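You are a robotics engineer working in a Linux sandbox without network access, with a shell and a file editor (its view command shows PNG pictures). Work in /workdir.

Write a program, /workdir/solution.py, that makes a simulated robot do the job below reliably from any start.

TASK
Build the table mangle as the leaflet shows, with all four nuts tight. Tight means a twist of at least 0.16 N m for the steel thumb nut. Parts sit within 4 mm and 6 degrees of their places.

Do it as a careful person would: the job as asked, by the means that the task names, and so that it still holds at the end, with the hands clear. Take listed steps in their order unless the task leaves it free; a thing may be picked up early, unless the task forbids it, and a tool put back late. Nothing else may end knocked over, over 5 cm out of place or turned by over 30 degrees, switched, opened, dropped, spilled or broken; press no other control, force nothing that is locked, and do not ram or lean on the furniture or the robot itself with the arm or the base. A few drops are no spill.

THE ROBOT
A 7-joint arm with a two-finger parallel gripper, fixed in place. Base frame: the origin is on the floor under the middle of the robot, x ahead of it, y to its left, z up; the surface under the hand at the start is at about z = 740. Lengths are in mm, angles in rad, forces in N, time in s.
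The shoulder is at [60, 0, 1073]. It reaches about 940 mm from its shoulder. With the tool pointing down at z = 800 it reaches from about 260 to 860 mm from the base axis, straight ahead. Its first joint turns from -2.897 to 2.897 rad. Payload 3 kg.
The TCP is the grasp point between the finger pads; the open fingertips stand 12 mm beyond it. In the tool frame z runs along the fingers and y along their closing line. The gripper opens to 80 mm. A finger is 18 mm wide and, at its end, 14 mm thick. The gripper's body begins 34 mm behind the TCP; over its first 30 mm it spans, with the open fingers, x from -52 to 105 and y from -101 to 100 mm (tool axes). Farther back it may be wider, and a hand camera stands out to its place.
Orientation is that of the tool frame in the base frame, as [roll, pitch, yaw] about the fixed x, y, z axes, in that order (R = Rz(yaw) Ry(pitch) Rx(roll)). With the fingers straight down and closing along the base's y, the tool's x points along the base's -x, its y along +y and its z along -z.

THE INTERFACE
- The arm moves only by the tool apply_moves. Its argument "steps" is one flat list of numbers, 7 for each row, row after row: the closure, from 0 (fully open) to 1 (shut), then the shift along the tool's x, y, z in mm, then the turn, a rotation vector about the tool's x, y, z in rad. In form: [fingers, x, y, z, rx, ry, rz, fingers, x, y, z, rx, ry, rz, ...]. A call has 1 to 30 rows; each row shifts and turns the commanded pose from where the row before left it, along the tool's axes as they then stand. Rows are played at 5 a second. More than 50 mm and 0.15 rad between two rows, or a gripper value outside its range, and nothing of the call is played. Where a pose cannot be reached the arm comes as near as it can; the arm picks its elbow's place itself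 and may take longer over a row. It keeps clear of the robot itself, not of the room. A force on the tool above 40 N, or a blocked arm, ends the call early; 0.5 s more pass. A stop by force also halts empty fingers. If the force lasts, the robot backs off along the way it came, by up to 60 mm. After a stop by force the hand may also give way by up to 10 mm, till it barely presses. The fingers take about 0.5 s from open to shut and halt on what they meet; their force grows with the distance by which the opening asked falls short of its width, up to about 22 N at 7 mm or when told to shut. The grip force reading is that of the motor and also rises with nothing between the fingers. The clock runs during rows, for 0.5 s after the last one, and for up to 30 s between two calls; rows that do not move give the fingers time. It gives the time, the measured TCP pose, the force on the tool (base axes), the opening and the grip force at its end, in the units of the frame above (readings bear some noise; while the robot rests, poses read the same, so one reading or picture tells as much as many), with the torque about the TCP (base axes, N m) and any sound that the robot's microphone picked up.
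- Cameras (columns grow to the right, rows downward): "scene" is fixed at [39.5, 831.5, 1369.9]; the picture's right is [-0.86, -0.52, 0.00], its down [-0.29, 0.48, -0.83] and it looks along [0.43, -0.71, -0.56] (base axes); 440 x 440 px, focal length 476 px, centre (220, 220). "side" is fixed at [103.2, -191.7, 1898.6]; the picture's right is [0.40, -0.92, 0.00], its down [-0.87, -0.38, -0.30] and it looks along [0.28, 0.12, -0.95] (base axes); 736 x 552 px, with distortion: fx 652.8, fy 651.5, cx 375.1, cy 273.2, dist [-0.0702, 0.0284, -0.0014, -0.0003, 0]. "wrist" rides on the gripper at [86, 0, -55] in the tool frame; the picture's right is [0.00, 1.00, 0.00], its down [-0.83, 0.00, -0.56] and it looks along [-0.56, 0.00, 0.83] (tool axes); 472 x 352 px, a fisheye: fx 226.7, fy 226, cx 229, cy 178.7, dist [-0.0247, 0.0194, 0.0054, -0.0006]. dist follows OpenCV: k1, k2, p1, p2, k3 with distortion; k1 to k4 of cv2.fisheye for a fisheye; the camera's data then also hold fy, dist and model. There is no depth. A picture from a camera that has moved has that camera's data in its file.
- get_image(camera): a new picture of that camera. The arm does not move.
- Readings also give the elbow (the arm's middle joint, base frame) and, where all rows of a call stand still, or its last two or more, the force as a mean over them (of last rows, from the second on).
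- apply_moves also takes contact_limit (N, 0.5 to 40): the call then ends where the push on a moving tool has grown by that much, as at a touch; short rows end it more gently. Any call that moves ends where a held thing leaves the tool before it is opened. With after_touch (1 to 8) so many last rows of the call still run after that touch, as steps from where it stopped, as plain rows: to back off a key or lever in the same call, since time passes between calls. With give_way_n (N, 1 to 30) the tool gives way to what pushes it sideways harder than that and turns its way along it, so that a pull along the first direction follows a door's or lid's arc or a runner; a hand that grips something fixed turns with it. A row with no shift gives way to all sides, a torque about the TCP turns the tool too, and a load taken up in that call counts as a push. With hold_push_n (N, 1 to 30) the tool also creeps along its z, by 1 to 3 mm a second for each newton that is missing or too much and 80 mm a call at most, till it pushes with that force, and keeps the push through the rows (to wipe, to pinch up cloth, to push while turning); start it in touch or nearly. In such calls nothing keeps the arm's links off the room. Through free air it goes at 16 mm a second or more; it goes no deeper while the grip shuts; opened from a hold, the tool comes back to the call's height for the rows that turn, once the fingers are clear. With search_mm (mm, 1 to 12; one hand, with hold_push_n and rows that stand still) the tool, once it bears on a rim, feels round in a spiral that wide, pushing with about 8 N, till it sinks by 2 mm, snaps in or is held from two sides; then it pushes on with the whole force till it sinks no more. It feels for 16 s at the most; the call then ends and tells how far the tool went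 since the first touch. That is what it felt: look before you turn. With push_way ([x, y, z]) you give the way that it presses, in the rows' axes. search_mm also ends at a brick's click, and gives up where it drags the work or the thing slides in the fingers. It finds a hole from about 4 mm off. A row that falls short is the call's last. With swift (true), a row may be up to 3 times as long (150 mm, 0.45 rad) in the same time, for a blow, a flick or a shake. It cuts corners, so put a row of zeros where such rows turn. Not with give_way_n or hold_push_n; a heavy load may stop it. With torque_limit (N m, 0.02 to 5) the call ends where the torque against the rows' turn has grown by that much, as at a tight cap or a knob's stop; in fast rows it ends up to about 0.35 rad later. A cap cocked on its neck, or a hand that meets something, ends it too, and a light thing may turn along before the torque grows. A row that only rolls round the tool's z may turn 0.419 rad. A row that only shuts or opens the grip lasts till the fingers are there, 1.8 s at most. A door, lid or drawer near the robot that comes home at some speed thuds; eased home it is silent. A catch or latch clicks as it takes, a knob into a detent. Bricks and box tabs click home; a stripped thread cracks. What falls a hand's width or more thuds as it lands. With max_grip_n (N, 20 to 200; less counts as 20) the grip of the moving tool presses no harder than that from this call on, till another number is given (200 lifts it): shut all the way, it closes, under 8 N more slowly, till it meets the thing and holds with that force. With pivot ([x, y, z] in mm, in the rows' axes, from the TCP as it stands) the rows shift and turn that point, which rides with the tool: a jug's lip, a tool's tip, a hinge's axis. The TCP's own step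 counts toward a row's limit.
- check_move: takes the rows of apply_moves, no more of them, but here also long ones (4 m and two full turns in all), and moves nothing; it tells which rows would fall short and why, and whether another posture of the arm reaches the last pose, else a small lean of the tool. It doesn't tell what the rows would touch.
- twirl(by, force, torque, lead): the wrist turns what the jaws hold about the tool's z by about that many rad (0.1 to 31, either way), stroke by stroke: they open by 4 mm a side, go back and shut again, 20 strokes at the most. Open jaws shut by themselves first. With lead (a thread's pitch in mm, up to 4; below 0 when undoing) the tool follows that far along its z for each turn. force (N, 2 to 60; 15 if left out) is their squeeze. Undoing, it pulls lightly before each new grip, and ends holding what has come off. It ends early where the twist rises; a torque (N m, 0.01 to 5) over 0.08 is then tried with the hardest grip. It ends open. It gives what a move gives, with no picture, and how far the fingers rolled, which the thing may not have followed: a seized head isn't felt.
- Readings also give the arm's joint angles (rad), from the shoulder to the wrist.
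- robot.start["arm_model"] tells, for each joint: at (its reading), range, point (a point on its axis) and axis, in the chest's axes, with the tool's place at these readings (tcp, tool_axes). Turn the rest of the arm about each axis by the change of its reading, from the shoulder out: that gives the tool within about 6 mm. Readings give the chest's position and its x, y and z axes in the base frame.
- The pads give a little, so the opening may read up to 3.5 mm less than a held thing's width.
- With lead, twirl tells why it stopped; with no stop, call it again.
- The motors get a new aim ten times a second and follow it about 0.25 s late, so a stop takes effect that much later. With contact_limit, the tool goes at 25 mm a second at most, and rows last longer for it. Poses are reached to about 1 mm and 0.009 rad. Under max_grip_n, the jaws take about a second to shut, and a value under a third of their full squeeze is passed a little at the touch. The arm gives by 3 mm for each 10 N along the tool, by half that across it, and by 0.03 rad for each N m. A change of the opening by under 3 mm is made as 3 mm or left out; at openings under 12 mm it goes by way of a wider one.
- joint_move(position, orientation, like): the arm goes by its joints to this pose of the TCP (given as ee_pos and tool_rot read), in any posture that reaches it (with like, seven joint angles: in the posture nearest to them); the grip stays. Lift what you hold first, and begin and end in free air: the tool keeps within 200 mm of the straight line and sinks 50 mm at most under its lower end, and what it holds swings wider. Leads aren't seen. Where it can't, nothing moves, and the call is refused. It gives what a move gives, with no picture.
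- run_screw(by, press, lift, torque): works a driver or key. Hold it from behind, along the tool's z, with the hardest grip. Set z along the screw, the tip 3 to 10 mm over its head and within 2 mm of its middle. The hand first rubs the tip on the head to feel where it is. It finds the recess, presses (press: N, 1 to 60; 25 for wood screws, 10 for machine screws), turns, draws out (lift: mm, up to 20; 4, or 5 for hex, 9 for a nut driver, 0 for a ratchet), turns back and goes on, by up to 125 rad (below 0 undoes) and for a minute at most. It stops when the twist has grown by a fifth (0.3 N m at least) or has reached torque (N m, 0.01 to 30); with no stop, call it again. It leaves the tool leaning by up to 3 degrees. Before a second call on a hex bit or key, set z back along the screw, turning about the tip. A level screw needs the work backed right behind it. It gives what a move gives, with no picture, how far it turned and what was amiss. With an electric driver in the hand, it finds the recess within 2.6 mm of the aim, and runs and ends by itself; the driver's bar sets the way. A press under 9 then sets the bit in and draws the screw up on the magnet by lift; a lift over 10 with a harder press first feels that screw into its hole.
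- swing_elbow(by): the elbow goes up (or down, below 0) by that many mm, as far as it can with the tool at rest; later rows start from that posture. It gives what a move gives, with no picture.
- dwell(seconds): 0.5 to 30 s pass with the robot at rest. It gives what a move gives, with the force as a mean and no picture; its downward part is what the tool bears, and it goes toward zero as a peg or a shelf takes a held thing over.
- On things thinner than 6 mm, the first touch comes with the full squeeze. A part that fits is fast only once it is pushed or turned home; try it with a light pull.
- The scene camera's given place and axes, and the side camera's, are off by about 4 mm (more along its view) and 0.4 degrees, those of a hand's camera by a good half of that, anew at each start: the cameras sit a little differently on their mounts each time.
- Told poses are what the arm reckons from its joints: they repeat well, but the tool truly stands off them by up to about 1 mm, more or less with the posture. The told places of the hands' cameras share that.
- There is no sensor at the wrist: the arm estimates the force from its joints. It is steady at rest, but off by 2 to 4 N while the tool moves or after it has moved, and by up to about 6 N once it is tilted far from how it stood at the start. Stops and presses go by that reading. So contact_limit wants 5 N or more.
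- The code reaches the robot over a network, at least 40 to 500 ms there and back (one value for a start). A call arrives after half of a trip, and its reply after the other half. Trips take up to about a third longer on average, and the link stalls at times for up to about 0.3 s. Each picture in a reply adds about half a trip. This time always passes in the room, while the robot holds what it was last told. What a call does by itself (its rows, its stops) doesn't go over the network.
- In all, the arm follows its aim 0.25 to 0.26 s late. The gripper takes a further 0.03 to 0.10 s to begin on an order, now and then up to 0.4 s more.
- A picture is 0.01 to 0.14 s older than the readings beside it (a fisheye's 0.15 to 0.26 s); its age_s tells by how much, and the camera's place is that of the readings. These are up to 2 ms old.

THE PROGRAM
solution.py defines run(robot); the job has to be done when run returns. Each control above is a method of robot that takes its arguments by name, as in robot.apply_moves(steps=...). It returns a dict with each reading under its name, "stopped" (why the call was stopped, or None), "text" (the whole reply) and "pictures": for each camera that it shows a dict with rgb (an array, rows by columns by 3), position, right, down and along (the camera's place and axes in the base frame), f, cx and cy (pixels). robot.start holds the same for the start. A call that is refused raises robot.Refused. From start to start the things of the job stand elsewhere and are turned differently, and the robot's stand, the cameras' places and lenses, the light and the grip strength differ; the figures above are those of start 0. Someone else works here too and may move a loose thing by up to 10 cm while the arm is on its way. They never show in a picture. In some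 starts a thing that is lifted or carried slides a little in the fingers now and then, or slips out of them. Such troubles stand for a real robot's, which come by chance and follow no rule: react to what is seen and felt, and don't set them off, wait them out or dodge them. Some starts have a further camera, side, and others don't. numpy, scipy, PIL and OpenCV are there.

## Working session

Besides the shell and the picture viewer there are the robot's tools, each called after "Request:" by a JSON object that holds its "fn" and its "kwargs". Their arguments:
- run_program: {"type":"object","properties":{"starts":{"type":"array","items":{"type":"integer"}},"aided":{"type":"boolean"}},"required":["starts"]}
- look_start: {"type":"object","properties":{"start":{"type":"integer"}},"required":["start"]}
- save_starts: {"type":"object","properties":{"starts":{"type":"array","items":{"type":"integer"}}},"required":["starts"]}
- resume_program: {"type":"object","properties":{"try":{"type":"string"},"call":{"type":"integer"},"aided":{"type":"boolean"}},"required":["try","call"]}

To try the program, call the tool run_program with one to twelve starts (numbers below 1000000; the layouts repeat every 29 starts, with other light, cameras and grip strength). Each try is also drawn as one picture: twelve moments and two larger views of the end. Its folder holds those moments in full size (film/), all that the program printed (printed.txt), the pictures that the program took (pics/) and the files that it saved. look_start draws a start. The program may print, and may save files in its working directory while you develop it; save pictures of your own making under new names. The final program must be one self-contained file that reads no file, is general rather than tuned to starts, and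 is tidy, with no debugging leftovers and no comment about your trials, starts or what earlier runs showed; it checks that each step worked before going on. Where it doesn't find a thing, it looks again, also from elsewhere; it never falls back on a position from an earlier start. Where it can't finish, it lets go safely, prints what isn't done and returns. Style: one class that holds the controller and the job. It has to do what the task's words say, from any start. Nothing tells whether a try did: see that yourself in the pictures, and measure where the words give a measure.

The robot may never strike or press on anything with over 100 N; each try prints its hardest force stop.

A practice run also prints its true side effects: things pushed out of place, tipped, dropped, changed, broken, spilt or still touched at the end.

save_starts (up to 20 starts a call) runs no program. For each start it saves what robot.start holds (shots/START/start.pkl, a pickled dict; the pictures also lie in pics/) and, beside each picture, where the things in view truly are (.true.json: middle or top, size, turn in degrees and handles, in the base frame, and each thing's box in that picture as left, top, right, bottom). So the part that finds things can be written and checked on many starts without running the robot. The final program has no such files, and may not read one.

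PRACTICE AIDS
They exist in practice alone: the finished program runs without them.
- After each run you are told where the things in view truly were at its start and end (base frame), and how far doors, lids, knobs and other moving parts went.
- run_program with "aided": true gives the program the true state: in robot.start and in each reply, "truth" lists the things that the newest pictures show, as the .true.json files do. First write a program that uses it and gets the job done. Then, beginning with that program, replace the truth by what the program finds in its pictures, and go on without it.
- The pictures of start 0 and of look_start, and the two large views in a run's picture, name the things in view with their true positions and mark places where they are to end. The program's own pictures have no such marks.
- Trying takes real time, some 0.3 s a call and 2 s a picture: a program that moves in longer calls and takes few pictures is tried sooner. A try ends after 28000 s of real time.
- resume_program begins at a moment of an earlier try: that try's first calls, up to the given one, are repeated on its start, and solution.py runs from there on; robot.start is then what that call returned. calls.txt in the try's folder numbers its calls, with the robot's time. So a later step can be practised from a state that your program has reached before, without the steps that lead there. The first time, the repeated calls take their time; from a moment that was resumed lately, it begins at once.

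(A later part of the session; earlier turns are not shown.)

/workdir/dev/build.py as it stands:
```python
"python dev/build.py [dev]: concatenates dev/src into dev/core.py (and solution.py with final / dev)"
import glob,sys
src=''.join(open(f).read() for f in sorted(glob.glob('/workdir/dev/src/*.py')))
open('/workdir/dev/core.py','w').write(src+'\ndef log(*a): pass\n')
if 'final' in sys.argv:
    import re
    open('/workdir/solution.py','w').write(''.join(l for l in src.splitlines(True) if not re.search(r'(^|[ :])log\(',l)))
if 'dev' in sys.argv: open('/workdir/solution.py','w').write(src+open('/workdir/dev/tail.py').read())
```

```bash
cd /workdir; grep -v "play.*{} None" runs/017_start27/log.txt | cut -c1-190 | head -130
```

```text
[3] base namespace(pose=array([[  1. ,  -0. ,   0. , 546.8],
       [  0. ,   1. ,   0. ,  -2.5],
       [  0. ,   0. ,   1. , 740. ],
       [  0. ,   0. ,   0. ,   1. ]]), score=np.float64(0.5632175521852504), count=np.float64(246.07156379074664), mount=None)
[30] calibrated 9 0.701835983937341 [544.5   0.6 739.8] 0.2081179505043351 [ 0.9  1.4 -4.3] [ 0.2  0.3 -0.1]
[30] leaflet (np.float64(0.9145082526471447), array([251.6,  22.5,   0.2]))
[54] found crank roller 1.18 False [ 534.3 -275.5  785.1] [-0.  0.  1.]
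[54] found plain roller 1.13 False [ 534.2 -385.5  784.8] [ 0. -0.  1.]
[54] found feed board 1.24 False [376.3 -86.2 746.8] [0. 0. 1.]
[54] found drip pan 0.89 False [413.2 110.4 748.5] [0. 0. 1.]
[54] found pressure pad 1.30 False [655.7 442.2 747.4] [0. 0. 1.]
[54] found pressure pad 1.23 False [464.5 541.9 747.4] [0. 0. 1.]
[54] found brass bridge 1.23 False [428.2 271.1 745. ] [0. 0. 1.]
[54] found brass bridge 1.22 False [459.5 370.  745.4] [0. 0. 1.]
[54] found red buffer 1.15 False [359.9 331.1 748.8] [0. 0. 1.]
[54] found red buffer 1.15 False [515.1 422.6 748.8] [0. 0. 1.]
[54] found red buffer 1.08 False [362.6 223.2 748.8] [0. 0. 1.]
[54] found red buffer 1.08 False [308.3 181.3 748.8] [0. 0. 1.]
[54] found cream bearing 1.19 False [620.6 235.8 760.5] [0. 0. 1.]
[54] found cream bearing 1.18 False [538.3 293.7 761. ] [0. 0. 1.]
[54] found black bearing 1.10 False [670.1  27.9 752.9] [0. 0. 1.]
[54] found black bearing 1.18 False [650.2  98.3 752.8] [0. 0. 1.]
[54] found thumb nut 1.16 False [ 441.4 -197.3  747.9] [0. 0. 1.]
[54] found thumb nut 1.16 False [ 556.8 -469.4  748.1] [0. 0. 1.]
[54] found thumb nut 1.03 False [ 388.2 -404.4  748.1] [0. 0. 1.]
[54] STEP 0 black bearing clock 63.9
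[54] TAKE black bearing [125.8  26.9  13. ] w 24.0 38 lean 0 cost 0.1
[58] hover 1.18 0.84 [ 0.2  0.1 -0.5]
[64] play 12 {'contact_limit': 12} None [671.   27.6 762.9] [0.1 0.5 0.2] 38.2 [0.2, -0.6, 0.2] []
[69] play 5 {'contact_limit': 10} None [670.5  28.1 758.2] [0.2 0.4 0.1] 38.2 [0.1, 0.7, 0.0] []
[74]   hold 0.68 n103 [-0.1  0.6  0.1] [ 0.  -0.7  0.1]
[74]   hold 0.69 n103 [-0.2  0.6  0.2] [ 0.  -0.9  0.1]
[74]   base 0.67 n235 [0.6 0.1 0. ]
[79] play 10 {'contact_limit': 8} None [544.8 109.4 917. ] [-0.2  0.1  0.7] 23.7 [0.8, -0.7, -1.3] []
[79]   let go at 67.0
[80] play 28 {'contact_limit': 12} None [544.7 109.4 865.7] [-0.3  0.1  1.7] 23.7 [2.7, 0.9, -0.4] []
[86]   seat 0.69 n117 [ 0.8 -0.   1.3] 0.1
[86]   seat 0.66 n120 [ 0.  -0.5  3.3] 0.0
[86]   seat 0.31 n117 [-0.  -0.2 14.6] 0.2
[86]   seat 0.40 n117 [ 0.5 -0.6 24. ] 0.1
[86]   seat 0.28 n120 [ 0.  -0.6 31.5] 0.3
[86]   seat 0.19 n117 [ 0.3 -0.1 42.3] 0.1
[86]   seat 0.22 n118 [ 0.2  0.2 49.3] 0.2
[86]   seat 0.24 n121 [-0.2  0.  54.7] 0.2
[86]   seat 0.24 n126 [-0.1  0.5 65.7] 0.2
[86]   seat 0.21 n125 [ 0.3 -0.1 73.1] 0.5
[86]   seat 0.22 n130 [-0.2  0.6 80.6] 0.1
[86]   seat 0.20 n127 [-0.3  0.4 87.3] 0.2
[86]   seat 0.28 n123 [ 0.2  0.2 95.9] 1.2
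[86]   seat 0.28 n135 [ -0.2  -0.4 102. ] 0.1
[86]   seat 0.21 n126 [ -0.1  -0.1 112.2] 0.7
[86]   seat 0.27 n117 [ -0.2   0.3 120.3] 0.1
[86] STEP 1 black bearing clock 138.2
[86] TAKE black bearing [106.1  97.3  13. ] w 24.0 38 lean 0 cost 2.7
[90] hover 0.86 0.86 [-0.4 -0.3 -0.1]
[96] play 12 {'contact_limit': 12} None [649.6  97.4 763.3] [-1.2  0.1  1. ] 38.5 [-0.3, 1.0, 0.6] []
[101] play 5 {'contact_limit': 10} None [649.6  97.4 758.6] [-1.  -0.1  1. ] 38.5 [-0.2, -0.2, 0.2] []
[106]   hold 0.73 n102 [-1.3  0.7  0.2] [ 0.  -0.3  0.1]
[106]   hold 0.78 n103 [-1.8  0.8  0.6] [ 0.  -0.7  0.1]
[106]   base 0.70 n213 [-0.5 -0.4  0. ]
[111] play 10 {'contact_limit': 8} None [ 543.3 -109.7  917.4] [-1.   0.4  0. ] 23.7 [1.3, -0.2, -0.5] []
[111]   let go at 66.0
[112] play 28 {'contact_limit': 12} None [ 543.  -110.5  863.3] [-1.3 -0.4 -0.7] 23.7 [-0.8, -0.7, -0.2] []
[118]   seat 0.71 n106 [ 0.6 -0.6 -0.6] 1.9
[118]   seat 0.66 n120 [-0.5  0.4  2.9] 1.1
[118]   seat 0.38 n115 [ 0.5 -1.1 19.7] 0.1
[118]   seat 0.42 n118 [ 0.6 -0.2 26.7] 0.1
[118]   seat 0.43 n120 [-0.3  0.3 28.8] 0.1
[118]   seat 0.20 n120 [ 0.2 -0.1 40.9] 0.1
[118]   seat 0.22 n122 [-0.5 -0.7 46.5] 0.3
[118]   seat 0.17 n125 [-0.1 -0.4 56.4] 0.2
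[118]   seat 0.19 n126 [ 0.5  0.7 65.1] 0.1
[118]   seat 0.18 n129 [-0.1 -0.3 72.2] 0.0
[118]   seat 0.18 n130 [-0.2 -0.5 80.1] 0.3
[118]   seat 0.24 n126 [-0.  -1.1 90.1] 0.5
[118]   seat 0.22 n131 [ 0.   0.5 96.9] 1.8
[118]   seat 0.18 n134 [ -0.4  -0.7 103. ] 0.6
[118]   seat 0.17 n127 [ -0.3  -0.7 112.7] 0.2
[118]   seat 0.19 n117 [ -0.4  -0.4 119.3] 0.0
[118] STEP 2 drip pan clock 197.1
[118] TAKE red buffer [-181.1  223.3    9. ] w 19.6 34 lean 0 cost 1.2
[122] hover 1.01 0.77 [-0.6  0.1  0. ]
[128] play 12 {'contact_limit': 12} None [362.4 223.8 758.8] [-1.1  0.4  0. ] 34.1 [-0.7, 0.2, 1.5] []
[133] play 5 {'contact_limit': 10} None [361.7 222.9 754.4] [-1.5  0.1  0.3] 34.1 [0.4, -0.5, 0.2] []
[137] LAY red buffer [-180.  240.    9.] [0. 0. 1.]
[142] play 9 {'contact_limit': 10} None [363.6 239.7 754.4] [-0.5  0.4  0.2] 14.0 [-0.6, -0.5, 0.6] []
[144] TAKE red buffer [-235.5  181.6    9. ] w 19.6 34 lean 0 cost 3.0
[147] hover 1.03 0.80 [-0.4  0.2  0. ]
[153] play 12 {'contact_limit': 12} None [307.2 181.  759.1] [-0.7 -0.2  0.4] 34.1 [0.6, 0.6, 0.4] []
[158] play 5 {'contact_limit': 10} None [307.9 180.8 754.8] [-0.8 -0.5  0.6] 34.1 [0.6, -0.9, -0.3] []
[162] LAY red buffer [-210.  180.    9.] [0. 0. 1.]
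[167] play 9 {'contact_limit': 10} None [333.4 179.6 755.1] [-0.7  0.4  0.3] 14.3 [0.0, -0.2, 0.9] []
[169] TAKE red buffer [-210.  180.    9.] w 19.6 34 lean 0 cost 1.1
[172] hover 1.06 0.80 [0.4 0.1 0. ]
[178] play 12 {'contact_limit': 12} None [334.3 179.5 758.6] [-0.8  0.3  0.1] 34.3 [0.2, -0.7, 0.5] []
[183] play 5 {'contact_limit': 10} None [333.6 180.  753.8] [-1.1  0.3  0.1] 34.3 [-0.7, -1.2, -0.2] []
[184] play 3 {} stopped in row 1: the force on the tool passed its limit at 40 N (the readings are from after the stop); the commanded pose is now the measured one [334.  180.2 755.7] [-0.7 
Setback: stopped in row 1: the force on the tool passed its limit at 40 N (the readings are from after the stop); the commanded pose is now the measured one
[185] STEP 2 drip pan clock 295.1
[185] TAKE red buffer [-209.6  180.1    9. ] w 19.6 34 lean 0 cost 1.2
[189] hover 1.04 0.78 [-0.2  0.3  0.1]
[195] play 12 {'contact_limit': 12} None [333.3 180.5 759.4] [-1.   0.1 -0.4] 34.1 [0.4, -1.0, 0.8] []
[200] play 5 {'contact_limit': 10} None [333.9 180.1 754.2] [-0.6  0.2 -0.4] 34.1 [-0.7, -0.8, -0.4] []
[204] LAY red buffer [-210.  180.    9.] [0. 0. 1.]
[209] play 9 {'contact_limit': 10} None [334.6 180.1 754.2] [-0.2  0.  -0.3] 15.1 [0.1, -0.4, 0.6] []
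[211] TAKE red buffer [-210.  180.    9.] w 19.6 34 lean 0 cost 1.1
[214] hover 1.06 0.81 [1.  0.4 0.1]
[220] play 12 {'contact_limit': 12} None [334.8 180.2 758.6] [-0.4 -0.  -0.3] 34.1 [-0.4, -0.2, -0.6] []
[225] play 5 {'contact_limit': 10} None [335.  179.7 754.5] [-0.5 -0.8  0.9] 34.1 [-0.6, -1.1, 0.6] []
[226] play 3 {} stopped in row 1: the force on the tool passed its limit at 40 N (the readings are from after the stop); the commanded pose is now the measured one [334.6 179.7 753.8] [-0.9 
Setback: stopped in row 1: the force on the tool passed its limit at 40 N (the readings are from after the stop); the commanded pose is now the measured one
[227] STEP 2 drip pan clock 354.2
[227] TAKE red buffer [-209.   180.4    9.1] w 19.6 34 lean 0 cost 1.2
[231] hover 1.06 0.80 [ 0.  -0.2  0. ]
[237] play 12 {'contact_limit': 12} None [335.  180.6 759.2] [-0.1  0.7 -0.6] 34.1 [0.6, -1.1, 1.3] []
[242] play 5 {'contact_limit': 10} None [334.7 180.  754.6] [ 0.1 -0.   0. ] 34.1 [0.0, -1.0, 0.9] []
[246] LAY red buffer [-210.  180.    9.] [0. 0. 1.]
[251] play 9 {'contact_limit': 10} None [334.1 179.8 754.3] [-0.1  0.3 -0.1] 14.0 [1.0, -0.8, 0.5] []
[253] TAKE red buffer [-210.  180.    9.] w 19.6 34 lean 0 cost 1.1
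[256] hover 1.03 0.81 [ 0.4 -0.1  0. ]
[262] play 12 {'contact_limit': 12} None [334.6 179.6 759.4] [-0.3  0.4  0.4] 34.1 [0.1, -0.5, 0.8] []
[267] play 5 {'contact_limit': 10} None [334.  179.9 755. ] [-0.6  0.5  0.5] 34.1 [-0.5, -0.4, 0.8] []
[271] LAY red buffer [-210.  180.    9.] [0. 0. 1.]
[276] play 9 {'contact_limit': 10} None [333.8 180.3 754.4] [-0.7  0.3  0.5] 14.0 [0.0, -1.4, -1.0] []
[278] TAKE red buffer [-210.  180.    9.] w 19.6 34 lean 0 cost 1.1
[281] hover 1.02 0.82 [ 0.2 -0.4  0. ]
[287] play 12 {'contact_limit': 12} None [333.9 179.8 758.8] [-0.4 -0.  -0.1] 34.1 [-0.8, -0.5, 0.9] []
[292] play 5 {'contact_limit': 10} None [333.9 178.8 754.4] [-0.3 -0.3  0.4] 34.1 [1.0, -1.6, 0.3] []
[296] LAY red buffer [-210.  180.    9.] [0. 0. 1.]
[299] play 9 {'contact_limit': 10} None [333.5 179.  754.9] [-0.9 -0.5  0.5] 14.0 [0.2, -0.1, 1.5] []
```

```bash
cd /workdir; wc -l dev/src/*.py; cat dev/src/a_geometry.py dev/src/b_models.py
```

```text
  196 dev/src/a_geometry.py
  130 dev/src/b_models.py
  163 dev/src/c_vision.py
  242 dev/src/d_detect.py
  166 dev/src/e_arm.py
  146 dev/src/f_grips.py
  523 dev/src/g_job.py
 1566 total
"""Builds the table mangle of the leaflet. Lengths are in mm, angles in rad, poses are 4x4 matrices."""
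import itertools
from functools import lru_cache
from types import SimpleNamespace as Record

import cv2
import numpy as np
from scipy.sparse import csgraph, csr_matrix
from scipy.spatial.transform import Rotation

TABLE = 740.0
DEG = np.pi / 180
X, Y, Z = np.eye(3)


# ---------------------------------------------------------------- poses

def unit(v):
    v = np.asarray(v, float)
    return v / (np.linalg.norm(v, axis=-1, keepdims=True) + 1e-12)


def wrap(angle):
    return (angle + np.pi) % (2 * np.pi) - np.pi


def rot(vector):
    return Rotation.from_rotvec(vector).as_matrix()


def rotvec(R):
    return Rotation.from_matrix(R).as_rotvec()


def pose(p=(0, 0, 0), R=None):
    T = np.eye(4)
    T[:3, 3] = p
    if R is not None:
        T[:3, :3] = R
    return T


def inv(T):
    return pose(-T[:3, :3].T @ T[:3, 3], T[:3, :3].T)


def moved(T, points):
    return np.asarray(points, float) @ T[:3, :3].T + T[:3, 3]


def shifted(T, by):
    return pose(T[:3, 3] + by, T[:3, :3])


def nudged(T, step):
    """T shifted and turned in its own axes."""
    return T @ pose(step[:3], rot(step[3:]))


def heading(T):
    return np.arctan2(T[1, 0], T[0, 0])


def pointing_down(direction):
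    """The orientation of a vertical tool whose x, the camera's side, has this heading."""
    return rot(Z * direction) @ np.diag([1.0, -1.0, -1.0])


def gap_between(A, B):
    """Distance and angle between two poses."""
    return np.linalg.norm(A[:3, 3] - B[:3, 3]), np.linalg.norm(rotvec(A[:3, :3].T @ B[:3, :3]))


# ---------------------------------------------------------------- shapes

def box(x, y, z, fillet=0.0, seen=True, turn=None):
    """A box from its three spans. An unseen solid has no edges worth looking for."""
    spans = np.array([x, y, z], float)
    return Record(centre=spans.mean(1), half=np.ptp(spans, axis=1) / 2, R=np.eye(3) if turn is None else turn,
                  round=False, fillet=fillet, seen=seen)


def drum(centre, diameter, length, axis=Z, seen=True):
    R = np.eye(3) if axis[2] else rot(np.cross(Z, axis) * np.pi / 2)
    return Record(centre=np.array(centre, float), half=np.array([diameter, diameter, length]) / 2, R=R,
                  round=True, fillet=0.0, seen=seen)


def bundle(solids):
    return Record(centre=np.array([s.centre for s in solids]), half=np.array([s.half for s in solids]),
                  R=np.array([s.R for s in solids]), round=np.array([s.round for s in solids]))


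def solids_at(solids, T):
    return Record(centre=moved(T, solids.centre), half=solids.half, R=T[:3, :3] @ solids.R, round=solids.round)


def joined(bundles):
    return Record(**{key: np.concatenate([getattr(b, key) for b in bundles]) for key in ("centre", "half", "R", "round")})


def inside(solids, points):
    local = np.abs(np.einsum("psi,sij->psj", points[:, None] - solids.centre, solids.R))
    radius = np.hypot(local[..., 0], local[..., 1])
    return ((local < solids.half).all(2) & (~solids.round | (radius < solids.half[:, 0]))).any(1)


def hidden(solids, eye, points, grow):
    """Which points the solids, grown by a margin, hide from the eye."""
    half = np.maximum(solids.half + grow, 0.1)
    start = np.einsum("si,sij->sj", eye - solids.centre, solids.R)
    ray = np.einsum("pi,sij->psj", points - eye, solids.R) + 1e-9
    low, high = (-half - start) / ray, (half - start) / ray
    enter, leave = np.minimum(low, high).max(2), np.maximum(low, high).min(2)
    a = (ray[..., :2] ** 2).sum(2)
    middle = -(ray[..., :2] * start[:, :2]).sum(2) / a
    chord = middle ** 2 - ((start[:, :2] ** 2).sum(1) - half[:, 0] ** 2) / a
    chord = np.where(solids.round, np.sign(chord) * np.sqrt(np.abs(chord)), np.inf)
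    return (np.maximum(np.maximum(enter, middle - chord), 0) < np.minimum(np.minimum(leave, middle + chord), 1)).any(1)


def ring(count):
    angle = (np.arange(count) + 0.5) * 2 * np.pi / count
    return np.c_[np.cos(angle), np.sin(angle), 0 * angle]


CORNERS = np.array(list(itertools.product((-1.0, 1.0), repeat=3)))
RIMS = np.array([out + end * Z for out in ring(16) for end in (-1, 1)])


def edge_samples(solid, spacing):
    """Rows of: point, tangent, the normals of the two faces, their widths, and the radius of the rounding."""
    half, rows = solid.half, []

    def along(length):
        count = max(2, int(2 * length / spacing))
        return ((np.arange(count) + 0.5) / count * 2 - 1) * length

    if solid.round:
        for end, out in itertools.product((-1, 1), ring(max(12, int(2 * np.pi * half[0] / spacing)))):
            rows.append((out * half[0] + end * half[2] * Z, np.cross(Z, out), out, end * Z, 2 * half[2], 2 * half[0], 0))
        for side, z in itertools.product((-1, 1), along(half[2])):
            rows.append((z * Z, side * Z, 0 * Z, 0 * Z, 0, 0, half[0]))
    else:
        core, axes = half - solid.fillet, np.eye(3)
        for i, one, other in itertools.product(range(3), (-1, 1), (-1, 1)):
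            j, k = (i + 1) % 3, (i + 2) % 3
            a, b = one * axes[j], other * axes[k]
            rows += [(s * axes[i] + a * core[j] + b * core[k], axes[i], a, b, 2 * half[k], 2 * half[j], solid.fillet)
                     for s in along(core[i])]
    return [np.r_[solid.centre + solid.R @ p, solid.R @ t, solid.R @ a, solid.R @ b, rest] for p, t, a, b, *rest in rows]


def make_shape(solids, holes=(), spacing=3.0, **facts):
    """Solids with their visible edges. A hole is (x, y, bottom, top, diameter) and runs along z."""
    whole = bundle(solids)
    rows = np.array([row for s in solids if s.seen for row in edge_samples(s, spacing)]).reshape(-1, 15)
    point, a, b, radius = rows[:, :3], rows[:, 6:9], rows[:, 9:12], rows[:, 14:]
    corner = point + radius * (a + b)
    buried = np.any([inside(whole, corner + 0.3 * way) for way in (a + b, a - b, b - a)], axis=0)
    rows = list(rows[~buried | ~a.any(1)])
    for (x, y, bottom, top, diameter), out in itertools.product(holes, ring(16)):
        for z, face in ((bottom, -Z), (top, Z)):
            rows.append(np.r_[(x, y, z) + out * diameter / 2, np.cross(Z, out), face, face, 99, 99, 0])
    hull = np.concatenate([s.centre + ((RIMS if s.round else CORNERS) * s.half) @ s.R.T for s in solids])
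    return Record(solids=whole, edges=np.array(rows), hull=hull, **facts)


def separation(a, b):
    """A lower bound on the distance between boxes, pair by pair; a and b are (centre, half, R)."""
    R = np.swapaxes(a[2], -1, -2) @ b[2]
    t = np.einsum("ni,nij->nj", b[0] - a[0], a[2])
    size, ha, hb = np.abs(R), a[1], b[1]
    faces_a = np.abs(t) - ha - np.einsum("nij,nj->ni", size, hb)
    faces_b = np.abs(np.einsum("ni,nij->nj", t, R)) - hb - np.einsum("nij,ni->nj", size, ha)
    one, two = [1, 2, 0], [2, 0, 1]
    across = (np.abs(t[:, two, None] * R[:, one] - t[:, one, None] * R[:, two])
              - ha[:, one, None] * size[:, two] - ha[:, two, None] * size[:, one]
              - hb[:, None, one] * size[:, :, two] - hb[:, None, two] * size[:, :, one])
    length = np.sqrt(np.maximum(1 - R ** 2, 1e-9))
    across = np.where(length > 0.05, across / length, -np.inf)
    return np.maximum(np.maximum(faces_a.max(1), faces_b.max(1)), across.max((1, 2)))


def clearance(mover, poses, fixed, enough=30.0):
    """For each pose, how far the mover's solids stay from the fixed ones, counted up to `enough`."""
    poses = np.asarray(poses).reshape(-1, 4, 4)
    centre = np.einsum("pij,sj->psi", poses[:, :3, :3], mover.centre) + poses[:, None, :3, 3]
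    R = poses[:, None, :3, :3] @ mover.R
    reach = np.einsum("psij,sj->psi", np.abs(R), mover.half)
    extent = np.einsum("fij,fj->fi", np.abs(fixed.R), fixed.half)
    p, s, f = np.nonzero((np.abs(centre[:, :, None] - fixed.centre) < reach[:, :, None] + extent + enough).all(3))
    least = np.full(len(poses), enough)
    if len(p):
        np.minimum.at(least, p, separation((centre[p, s], mover.half[s], R[p, s]), (fixed.centre[f], fixed.half[f], fixed.R[f])))
    return least


# ---------------------------------------------------------------- the kit and the hand
# A part's frame has its origin in the middle, x along its length and z up as it is built in. The base's frame has
# its origin on the table amid the four rods, with the pegs on the -x side and the crank on the -y side.

ROD_X, ROD_Y, ROD_TOP = 26.0, 110.0, 165.0
PEG_X, PEG_Y, PEG_TOP = -55.0, 60.0, 75.0
PLATE = 12.0
SIDES = (1, -1)
RACK_HEIGHT = 44.0
NUT_PITCH, NUT_TORQUE = 1.25, 0.3
LEAFLET, LEAFLET_LEAN = (297.0, 423.0), rot(Y * -61.6 * DEG)


def rests(*ways):
    """The poses in which a part may lie on the table, from their turns and heights."""
    return [pose((0, 0, TABLE + height), rot(np.multiply(turn, DEG))) for turn, height in ways]


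def part(form, colour, half, solids, holes, lies, grip, either_way_up=True):
    """A part of the kit. `body` outlines its coloured bulk; `grip` is where the TCP holds it for building."""
    body = {"collar": RIMS, "roller": RIMS[:, ::-1]}.get(form, CORNERS) * half
    if colour == "steel":  # steel flanks and rims only mirror the table
        body = body[body[:, 2] > 0] - (form == "pan") * np.sign(body[body[:, 2] > 0]) * (2.5, 2.5, 0)
    return make_shape(solids, holes, 2.0 if form == "collar" else 3.0, form=form, colour=colour, half=np.array(half, float),
                      body=body, rests=rests(*lies), grip=np.array(grip, float), either_way_up=either_way_up)


def bar(colour, height, notch, grip):
    top = height / 2
    solids = [box((-38, 38), (-12, 12), (-top, top - notch))]
    lies = [(0 * Z, top), (90 * X, 12)]
    if notch:
        solids += [box(span, (-12, 12), (-top, top)) for span in ((-38, -8), (8, 38))]
        lies += [(180 * X, top), (90 * Y, 38)]
    holes = [(x, 0, -top, top, 8.2) for x in (-ROD_X, ROD_X)]
    return part("bar", colour, (38, 12, top), solids, holes, lies, Z * (grip - top), not notch)


def collar(colour, diameter, height, hub, bore, grip):
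    radius, top = diameter / 2, height / 2
    solids = [drum((0, 0, hub / 2), diameter, height - hub)] + [drum((0, 0, hub / 2 - top), 16, hub, seen=False)] * (hub > 0)
    return part("collar", colour, (radius, radius, top), solids, [(0, 0, -top, top, bore)],
                [(0 * Z, top), (90 * X, radius)], Z * (grip - top))


def slab(form, colour, half, holes, grip):
    return part(form, colour, half, [box(*np.outer(half, (-1, 1)))], holes, [(0 * Z, half[2])], Z * (grip - half[2]), form != "pan")


def roller(colour, on_table, *crank):
    """Held a little off its middle, a roller shows one end to the hand's camera."""
    solids = [drum((0, 0, 0), 40, 190, X), drum((0, 0, 0), 11.8, 255, X), *crank]
    return part("roller", colour, (95, 20, 20), solids, [], [(0 * Z, RACK_HEIGHT), on_table], (12, 0, -2))


def base_shape():
    solids = [box((-74.6, 49.6), (-149.3, 149.3), (0, PLATE + 0.5), fillet=3)]
    for y in SIDES:
        solids.append(box((-40, 40), (y * ROD_Y - 12, y * ROD_Y + 12), (0, 40), fillet=2))
        solids += [drum((x * ROD_X, y * ROD_Y, (40 + ROD_TOP) / 2), 7.4, ROD_TOP - 40) for x in SIDES]
        solids += [drum((PEG_X, y * PEG_Y, 37), 16, 50), drum((PEG_X, y * PEG_Y, PEG_TOP - 7), 8, 14)]
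        solids += [box((x * 34 - 2, x * 34 + 2), (y * 43 - 10, y * 43 + 10), (PLATE, PLATE + 6), seen=False) for x in SIDES]
    return make_shape(solids, spacing=5.0, form="fixture", colour="green")


def rack_shape():
    """The rollers' rack, in the frame of the crank roller lying in it."""
    solids = [box((-55, 55), (-152, 36), (-RACK_HEIGHT, 6 - RACK_HEIGHT))]
    solids += [box((x * 39, x * 53), (y - 31, y + 31), (-RACK_HEIGHT, -3), seen=False) for x in SIDES for y in (0, -110)]
    return make_shape(solids, form="fixture", colour="wood")


def leaflet_shape():
    """The leaflet on its stand, from the middle of its foot."""
    sheet = box((0, LEAFLET[0]), (-LEAFLET[1] / 2, LEAFLET[1] / 2), (-2, 0), turn=LEAFLET_LEAN)
    sheet.centre = LEAFLET_LEAN @ sheet.centre
    return make_shape([sheet, box((100, 190), (-200, 200), (0, 170), seen=False)], spacing=10.0, form="fixture", colour="paper")


SHAPES = {
    "base": base_shape(),
    "rack": rack_shape(),
    "leaflet": leaflet_shape(),
    "crank roller": roller("cream", (-4.3 * Y, 27), drum((141, 0, 0), 75, 12, X), drum((159, 0, 0), 64, 26, X, seen=False)),
    "plain roller": roller("wood", (0 * Z, 20)),
    "feed board": slab("board", "wood", (90, 24, 7), [(x, 0, -7, 7, 8.4) for x in (-PEG_Y, PEG_Y)], 18.4),
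    "drip pan": slab("pan", "steel", (85, 30, 9), [], 14),
    "pressure pad": bar("blue", 14, 0, 14),
    "brass bridge": bar("yellow", 10, 0, 14),
    "red buffer": collar("red", 19.6, 17.6, 0, 8.2, 16),
    "cream bearing": bar("cream", 40, 13, 26),
    "black bearing": bar("black", 24, 12, 18),
    "thumb nut": collar("steel", 25.7, 16, 5, 7.4, 14),
}


def seats(kind, height, xs=(0,), ys=(0,), turn=0):
    return [Record(kind=kind, pose=pose((x, y, height), rot(Z * turn * DEG))) for y in ys for x in xs]


RODS, ENDS = (-ROD_X, ROD_X), (ROD_Y, -ROD_Y)
STEPS = [  # the leaflet's steps, with each part's place on the base
    *seats("black bearing", 52, ys=ENDS), *seats("drip pan", 21, turn=90), *seats("crank roller", 58, turn=-90),
    *seats("cream bearing", 85, ys=ENDS), *seats("plain roller", 98, turn=90), *seats("pressure pad", 112, ys=ENDS),
    *seats("red buffer", 128, RODS, ENDS), *seats("brass bridge", 142, ys=ENDS), *seats("thumb nut", 155, RODS, ENDS),
    *seats("feed board", 69, xs=(PEG_X,), turn=90)]


@lru_cache(maxsize=None)
def fingers(opening):
    """The two fingers in the tool's frame."""
    solids = []
    for side in SIDES:
        inner = opening / 2
        solids.append(box((-9, 9), (side * inner, side * (inner + 14)), (-12, 12.4)))
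        solids.append(box((-10.5, 10.5), (side * (inner + 6.5), side * (inner + 18.5)), (-27, 5), turn=rot(X * side * 20 * DEG)))
        solids.append(box((-10.5, 10.5), (side * inner, side * (inner + 26)), (-34, -22)))
    return bundle(solids)


PALM = bundle([box((-17, 17), (-104, 100), (-60, -34)), box((-20, 20), (-104, 104), (-125, -60))])
WRIST = bundle([box((-54, -29), (-16, 16), (-78, -42)), box((-44, 44), (-90, 60), (-160, -95)), drum((0, 0, -220), 92, 120),
                box((72, 108), (-14, 14), (-82, -45)), box((20, 80), (-10, 10), (-100, -66))])


@lru_cache(maxsize=None)
def hand(opening):
    return joined([fingers(opening), PALM, WRIST])
```

```bash
cd /workdir; cat dev/src/c_vision.py
```

```text
# ---------------------------------------------------------------- pictures

def camera_pose(picture):
    u, _, vt = np.linalg.svd(np.array([picture["right"], picture["down"], picture["along"]], float).T)
    return pose(picture["position"], u @ vt)


def make_view(picture, hand=None):
    """A picture with its camera. `told` is the camera's pose as told, `pose` the best knowledge of it."""
    told = camera_pose(picture)
    return Record(rgb=cv2.GaussianBlur(picture["rgb"].astype(np.float32), (0, 0), 0.6), told=told, pose=told, hand=hand,
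                  focal=np.array([picture["f"], picture.get("fy", picture["f"])]), fisheye=picture.get("model") == "fisheye",
                  centre=np.array([picture["cx"], picture["cy"]]), dist=np.array(picture.get("dist", [0] * 4), float))


def project(view, points, camera=None):
    """Pixels of points; those outside the lens's field land far outside the picture."""
    q = moved(inv(view.pose if camera is None else camera), points)
    off = np.hypot(q[..., 0], q[..., 1]) + 1e-9
    angle = np.arctan2(off, q[..., 2])
    if view.fisheye:
        radius = angle * np.polyval([*view.dist[::-1], 1], np.minimum(angle, 1.3) ** 2)
    else:
        radius = np.tan(np.minimum(angle, 1.4))
    return q[..., :2] * (radius / off)[..., None] * view.focal + view.centre


def rays(view, pixels):
    m = (np.asarray(pixels, float) - view.centre) / view.focal
    radius = np.linalg.norm(m, axis=-1, keepdims=True) + 1e-9
    angle = radius if view.fisheye else np.arctan(radius)
    for _ in range(4 if view.fisheye else 0):
        angle = radius / np.polyval([*view.dist[::-1], 1], angle ** 2)
    return np.concatenate([m / radius * np.sin(angle), np.cos(angle)], -1) @ view.pose[:3, :3].T


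def on_level(view, pixels, z):
    """Where the rays of pixels meet a level plane."""
    way, eye = rays(view, pixels), view.pose[:3, 3]
    return eye + way * ((z - eye[2]) / np.minimum(way[..., 2], -1e-3))[..., None]


def in_frame(view, pixels, border=3):
    ok = ((pixels > border) & (pixels < np.array(view.rgb.shape[1::-1]) - 1 - border)).all(-1)
    return ok & (np.linalg.norm((pixels - view.centre) / view.focal, axis=-1) < 1.0)


def sample(image, pixels):
    grid = np.asarray(pixels, np.float32)
    values = cv2.remap(image, grid.reshape(len(grid), -1, 2), None, cv2.INTER_LINEAR, borderMode=cv2.BORDER_REPLICATE)
    return values.reshape(grid.shape[:-1] + image.shape[2:])


def visible_edges(shape, T, view, others):
    """The edge points of a shape at T that the view shows, in the shape's frame, with their normals in the picture."""
    rows, eye = shape.edges, moved(inv(T), view.pose[:3, 3])
    core, tangent, a, b, radius = rows[:, :3], rows[:, 3:6], rows[:, 6:9], rows[:, 9:12], rows[:, 14]
    distance = np.linalg.norm(eye - core, axis=1)
    to_eye = (eye - core) / distance[:, None]
    facing = np.c_[(a * to_eye).sum(1), (b * to_eye).sum(1)]
    flank = ~a.any(1)
    outline = flank | ((facing > 0).sum(1) == 1)
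    out = unit(np.cross(tangent, to_eye))
    out *= np.where(flank | ((out * (a + b)).sum(1) > 0), 1, -1)[:, None]
    graze = (radius / distance)[:, None]
    points = core + radius[:, None] * (out * np.sqrt(1 - np.minimum(graze, 0.9) ** 2) + to_eye * graze)
    face_width = np.where(facing > 0, facing * rows[:, 12:14] * (view.focal[0] / distance)[:, None], 99).min(1)
    weight = np.where(outline | (a == b).all(1), 1.0, 0.5) * np.where(face_width < 2.5, 0.3, 1)
    world = moved(T, points)
    pixels = project(view, world)
    step = project(view, moved(T, points + 0.5 * tangent)) - pixels
    keep = np.flatnonzero((outline | (facing > 0).all(1) & (radius == 0)) & in_frame(view, pixels))
    keep = keep[~hidden(shape.solids, eye, points[keep] + 1.5 * to_eye[keep], -0.3)]
    cover = [s for s in (others, view.hand) if s is not None]
    if cover:
        keep = keep[~hidden(joined(cover), view.pose[:3, 3], moved(T, points[keep] + 3 * to_eye[keep]), 0.7)]
    weight *= np.minimum(np.linalg.norm(step, axis=1) * 2 / (view.focal[0] / distance), 1)
    return Record(view=view, points=points[keep], pixels=pixels[keep], weight=weight[keep], outline=outline[keep],
                  normal=unit(step[keep, ::-1] * (1, -1)))


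def edge_profiles(seen, reach):
    """The contrast across each edge point, at half pixel steps from -reach to reach, between 0 and 1."""
    offsets = np.arange(-reach - 0.5, reach + 1, 0.5)
    line = seen.pixels[:, None] + offsets[:, None] * seen.normal[:, None]
    sideways = seen.normal[:, None, ::-1] * (1, -1)
    colour = sum(sample(seen.view.rgb, line + k * sideways) for k in (-1, 0, 1)) / 3
    contrast = np.linalg.norm(colour[:, 2:] - colour[:, :-2], axis=2) / (colour[:, 1:-1].mean(2) + 30)
    return offsets[1:-1], contrast / (contrast + 0.08)


def nearest_edges(seen, reach):
    """For each edge point, the offset of the best edge near it and that edge's strength."""
    offsets, strength = edge_profiles(seen, np.ceil(reach))
    left, mid, right = strength[:, :-2], strength[:, 1:-1], strength[:, 2:]
    merit = np.where((mid >= left) & (mid > right), mid * np.exp(-0.5 * (offsets[1:-1] / reach) ** 2), 0)
    row, best = np.arange(len(mid)), merit.argmax(1)
    left, mid, right = left[row, best], mid[row, best], right[row, best]
    offset = offsets[1:-1][best] + 0.25 * (right - left) / np.maximum(2 * mid - left - right, 1e-6)
    found = merit[row, best] > 0
    return np.where(found, offset, 0), np.where(found, np.clip((mid - 0.25) / 0.35, 0, 1), 0)


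def fit(shape, start, views, spread, axes=np.eye(3), others=None, search=0, mount=None):
    """Lays a shape's edges on those of the pictures.

    `spread` is how far the pose may be off: shifts along and turns about `axes`. With `search`, poses that lie up to
    that many pixels away are tried first. With `mount`, the cameras' common correction is fitted as well.
    Returns the pose, the share of its edges that were found, their number, and the correction."""
    spread = np.r_[spread, np.zeros(6) if mount is None else (2.5, 2.5, 2.5, 0.005, 0.005, 0.005)]
    free = np.flatnonzero(spread)

    def state(values):
        step = np.zeros(12)
        step[free] = values * spread[free]
        T = pose(start[:3, 3] + axes @ step[:3], rot(axes @ step[3:6]) @ start[:3, :3])
        return T, None if mount is None else nudged(mount, step[6:])

    def offsets(values, sights):
        T, correction = state(values)
        cameras = [None if mount is None else s.view.told @ correction for s in sights]
        return np.concatenate([((project(s.view, moved(T, s.points), c) - s.pixels) * s.normal).sum(1)
                               for s, c in zip(sights, cameras)])

    def look(values):
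        T, correction = state(values)
        for view in views if mount is not None else ():
            view.pose = view.told @ correction
        sights = [s for s in (visible_edges(shape, T, view, others) for view in views) if len(s.points)]
        if sum(len(s.points) for s in sights) < 10:
            return None, None, None
        slope = np.array([offsets(values + 0.01 * e, sights) for e in np.eye(len(free))]).T / 0.01
        return sights, slope, np.concatenate([s.weight for s in sights])

    values, draws = np.zeros(len(free)), np.random.default_rng(0)
    lost = Record(pose=start, score=0.0, count=0, mount=mount)
    for width in (1.0, 0.35) if search else ():
        sights, slope, weight = look(values)
        if sights is None:
            return lost
        strength = np.concatenate([edge_profiles(s, search)[1] for s in sights])
        strength = cv2.GaussianBlur(np.pad(strength ** 2, ((0, 0), (2, 2))), (5, 1), 1.0)
        trials = np.r_[[0 * values], draws.normal(0, width, (400 * len(free), len(free)))]
        column = np.clip(np.rint(2 * (trials @ slope.T + search) + 2).astype(int), 0, strength.shape[1] - 1)
        merit = strength[np.arange(len(weight)), column] @ weight / weight.sum()
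        values = values + trials[np.argmax(merit - 0.004 * ((values + trials) ** 2).sum(1))]
    for reach in (3.0, 2.0, 1.5, 1.5):
        sights, slope, weight = look(values)
        if sights is None:
            return lost
        offset, strength = np.concatenate([nearest_edges(s, reach) for s in sights], axis=1)
        step = np.zeros(len(free))
        for tolerance in (reach, reach / 2, reach / 3):
            trust = weight * strength / (1 + ((offset - slope @ step) / tolerance) ** 2) ** 2
            step = np.linalg.solve(slope.T * trust @ slope + np.eye(len(free)), slope.T @ (trust * offset) - values)
        values = values + step
    agree = strength * np.exp(-0.5 * ((offset - slope @ step) / 0.8) ** 2)
    T, correction = state(values)
    for view in views if mount is not None else ():
        view.pose = view.told @ correction
    return Record(pose=T, score=agree @ weight / weight.sum(), count=weight.sum(), mount=correction)
```

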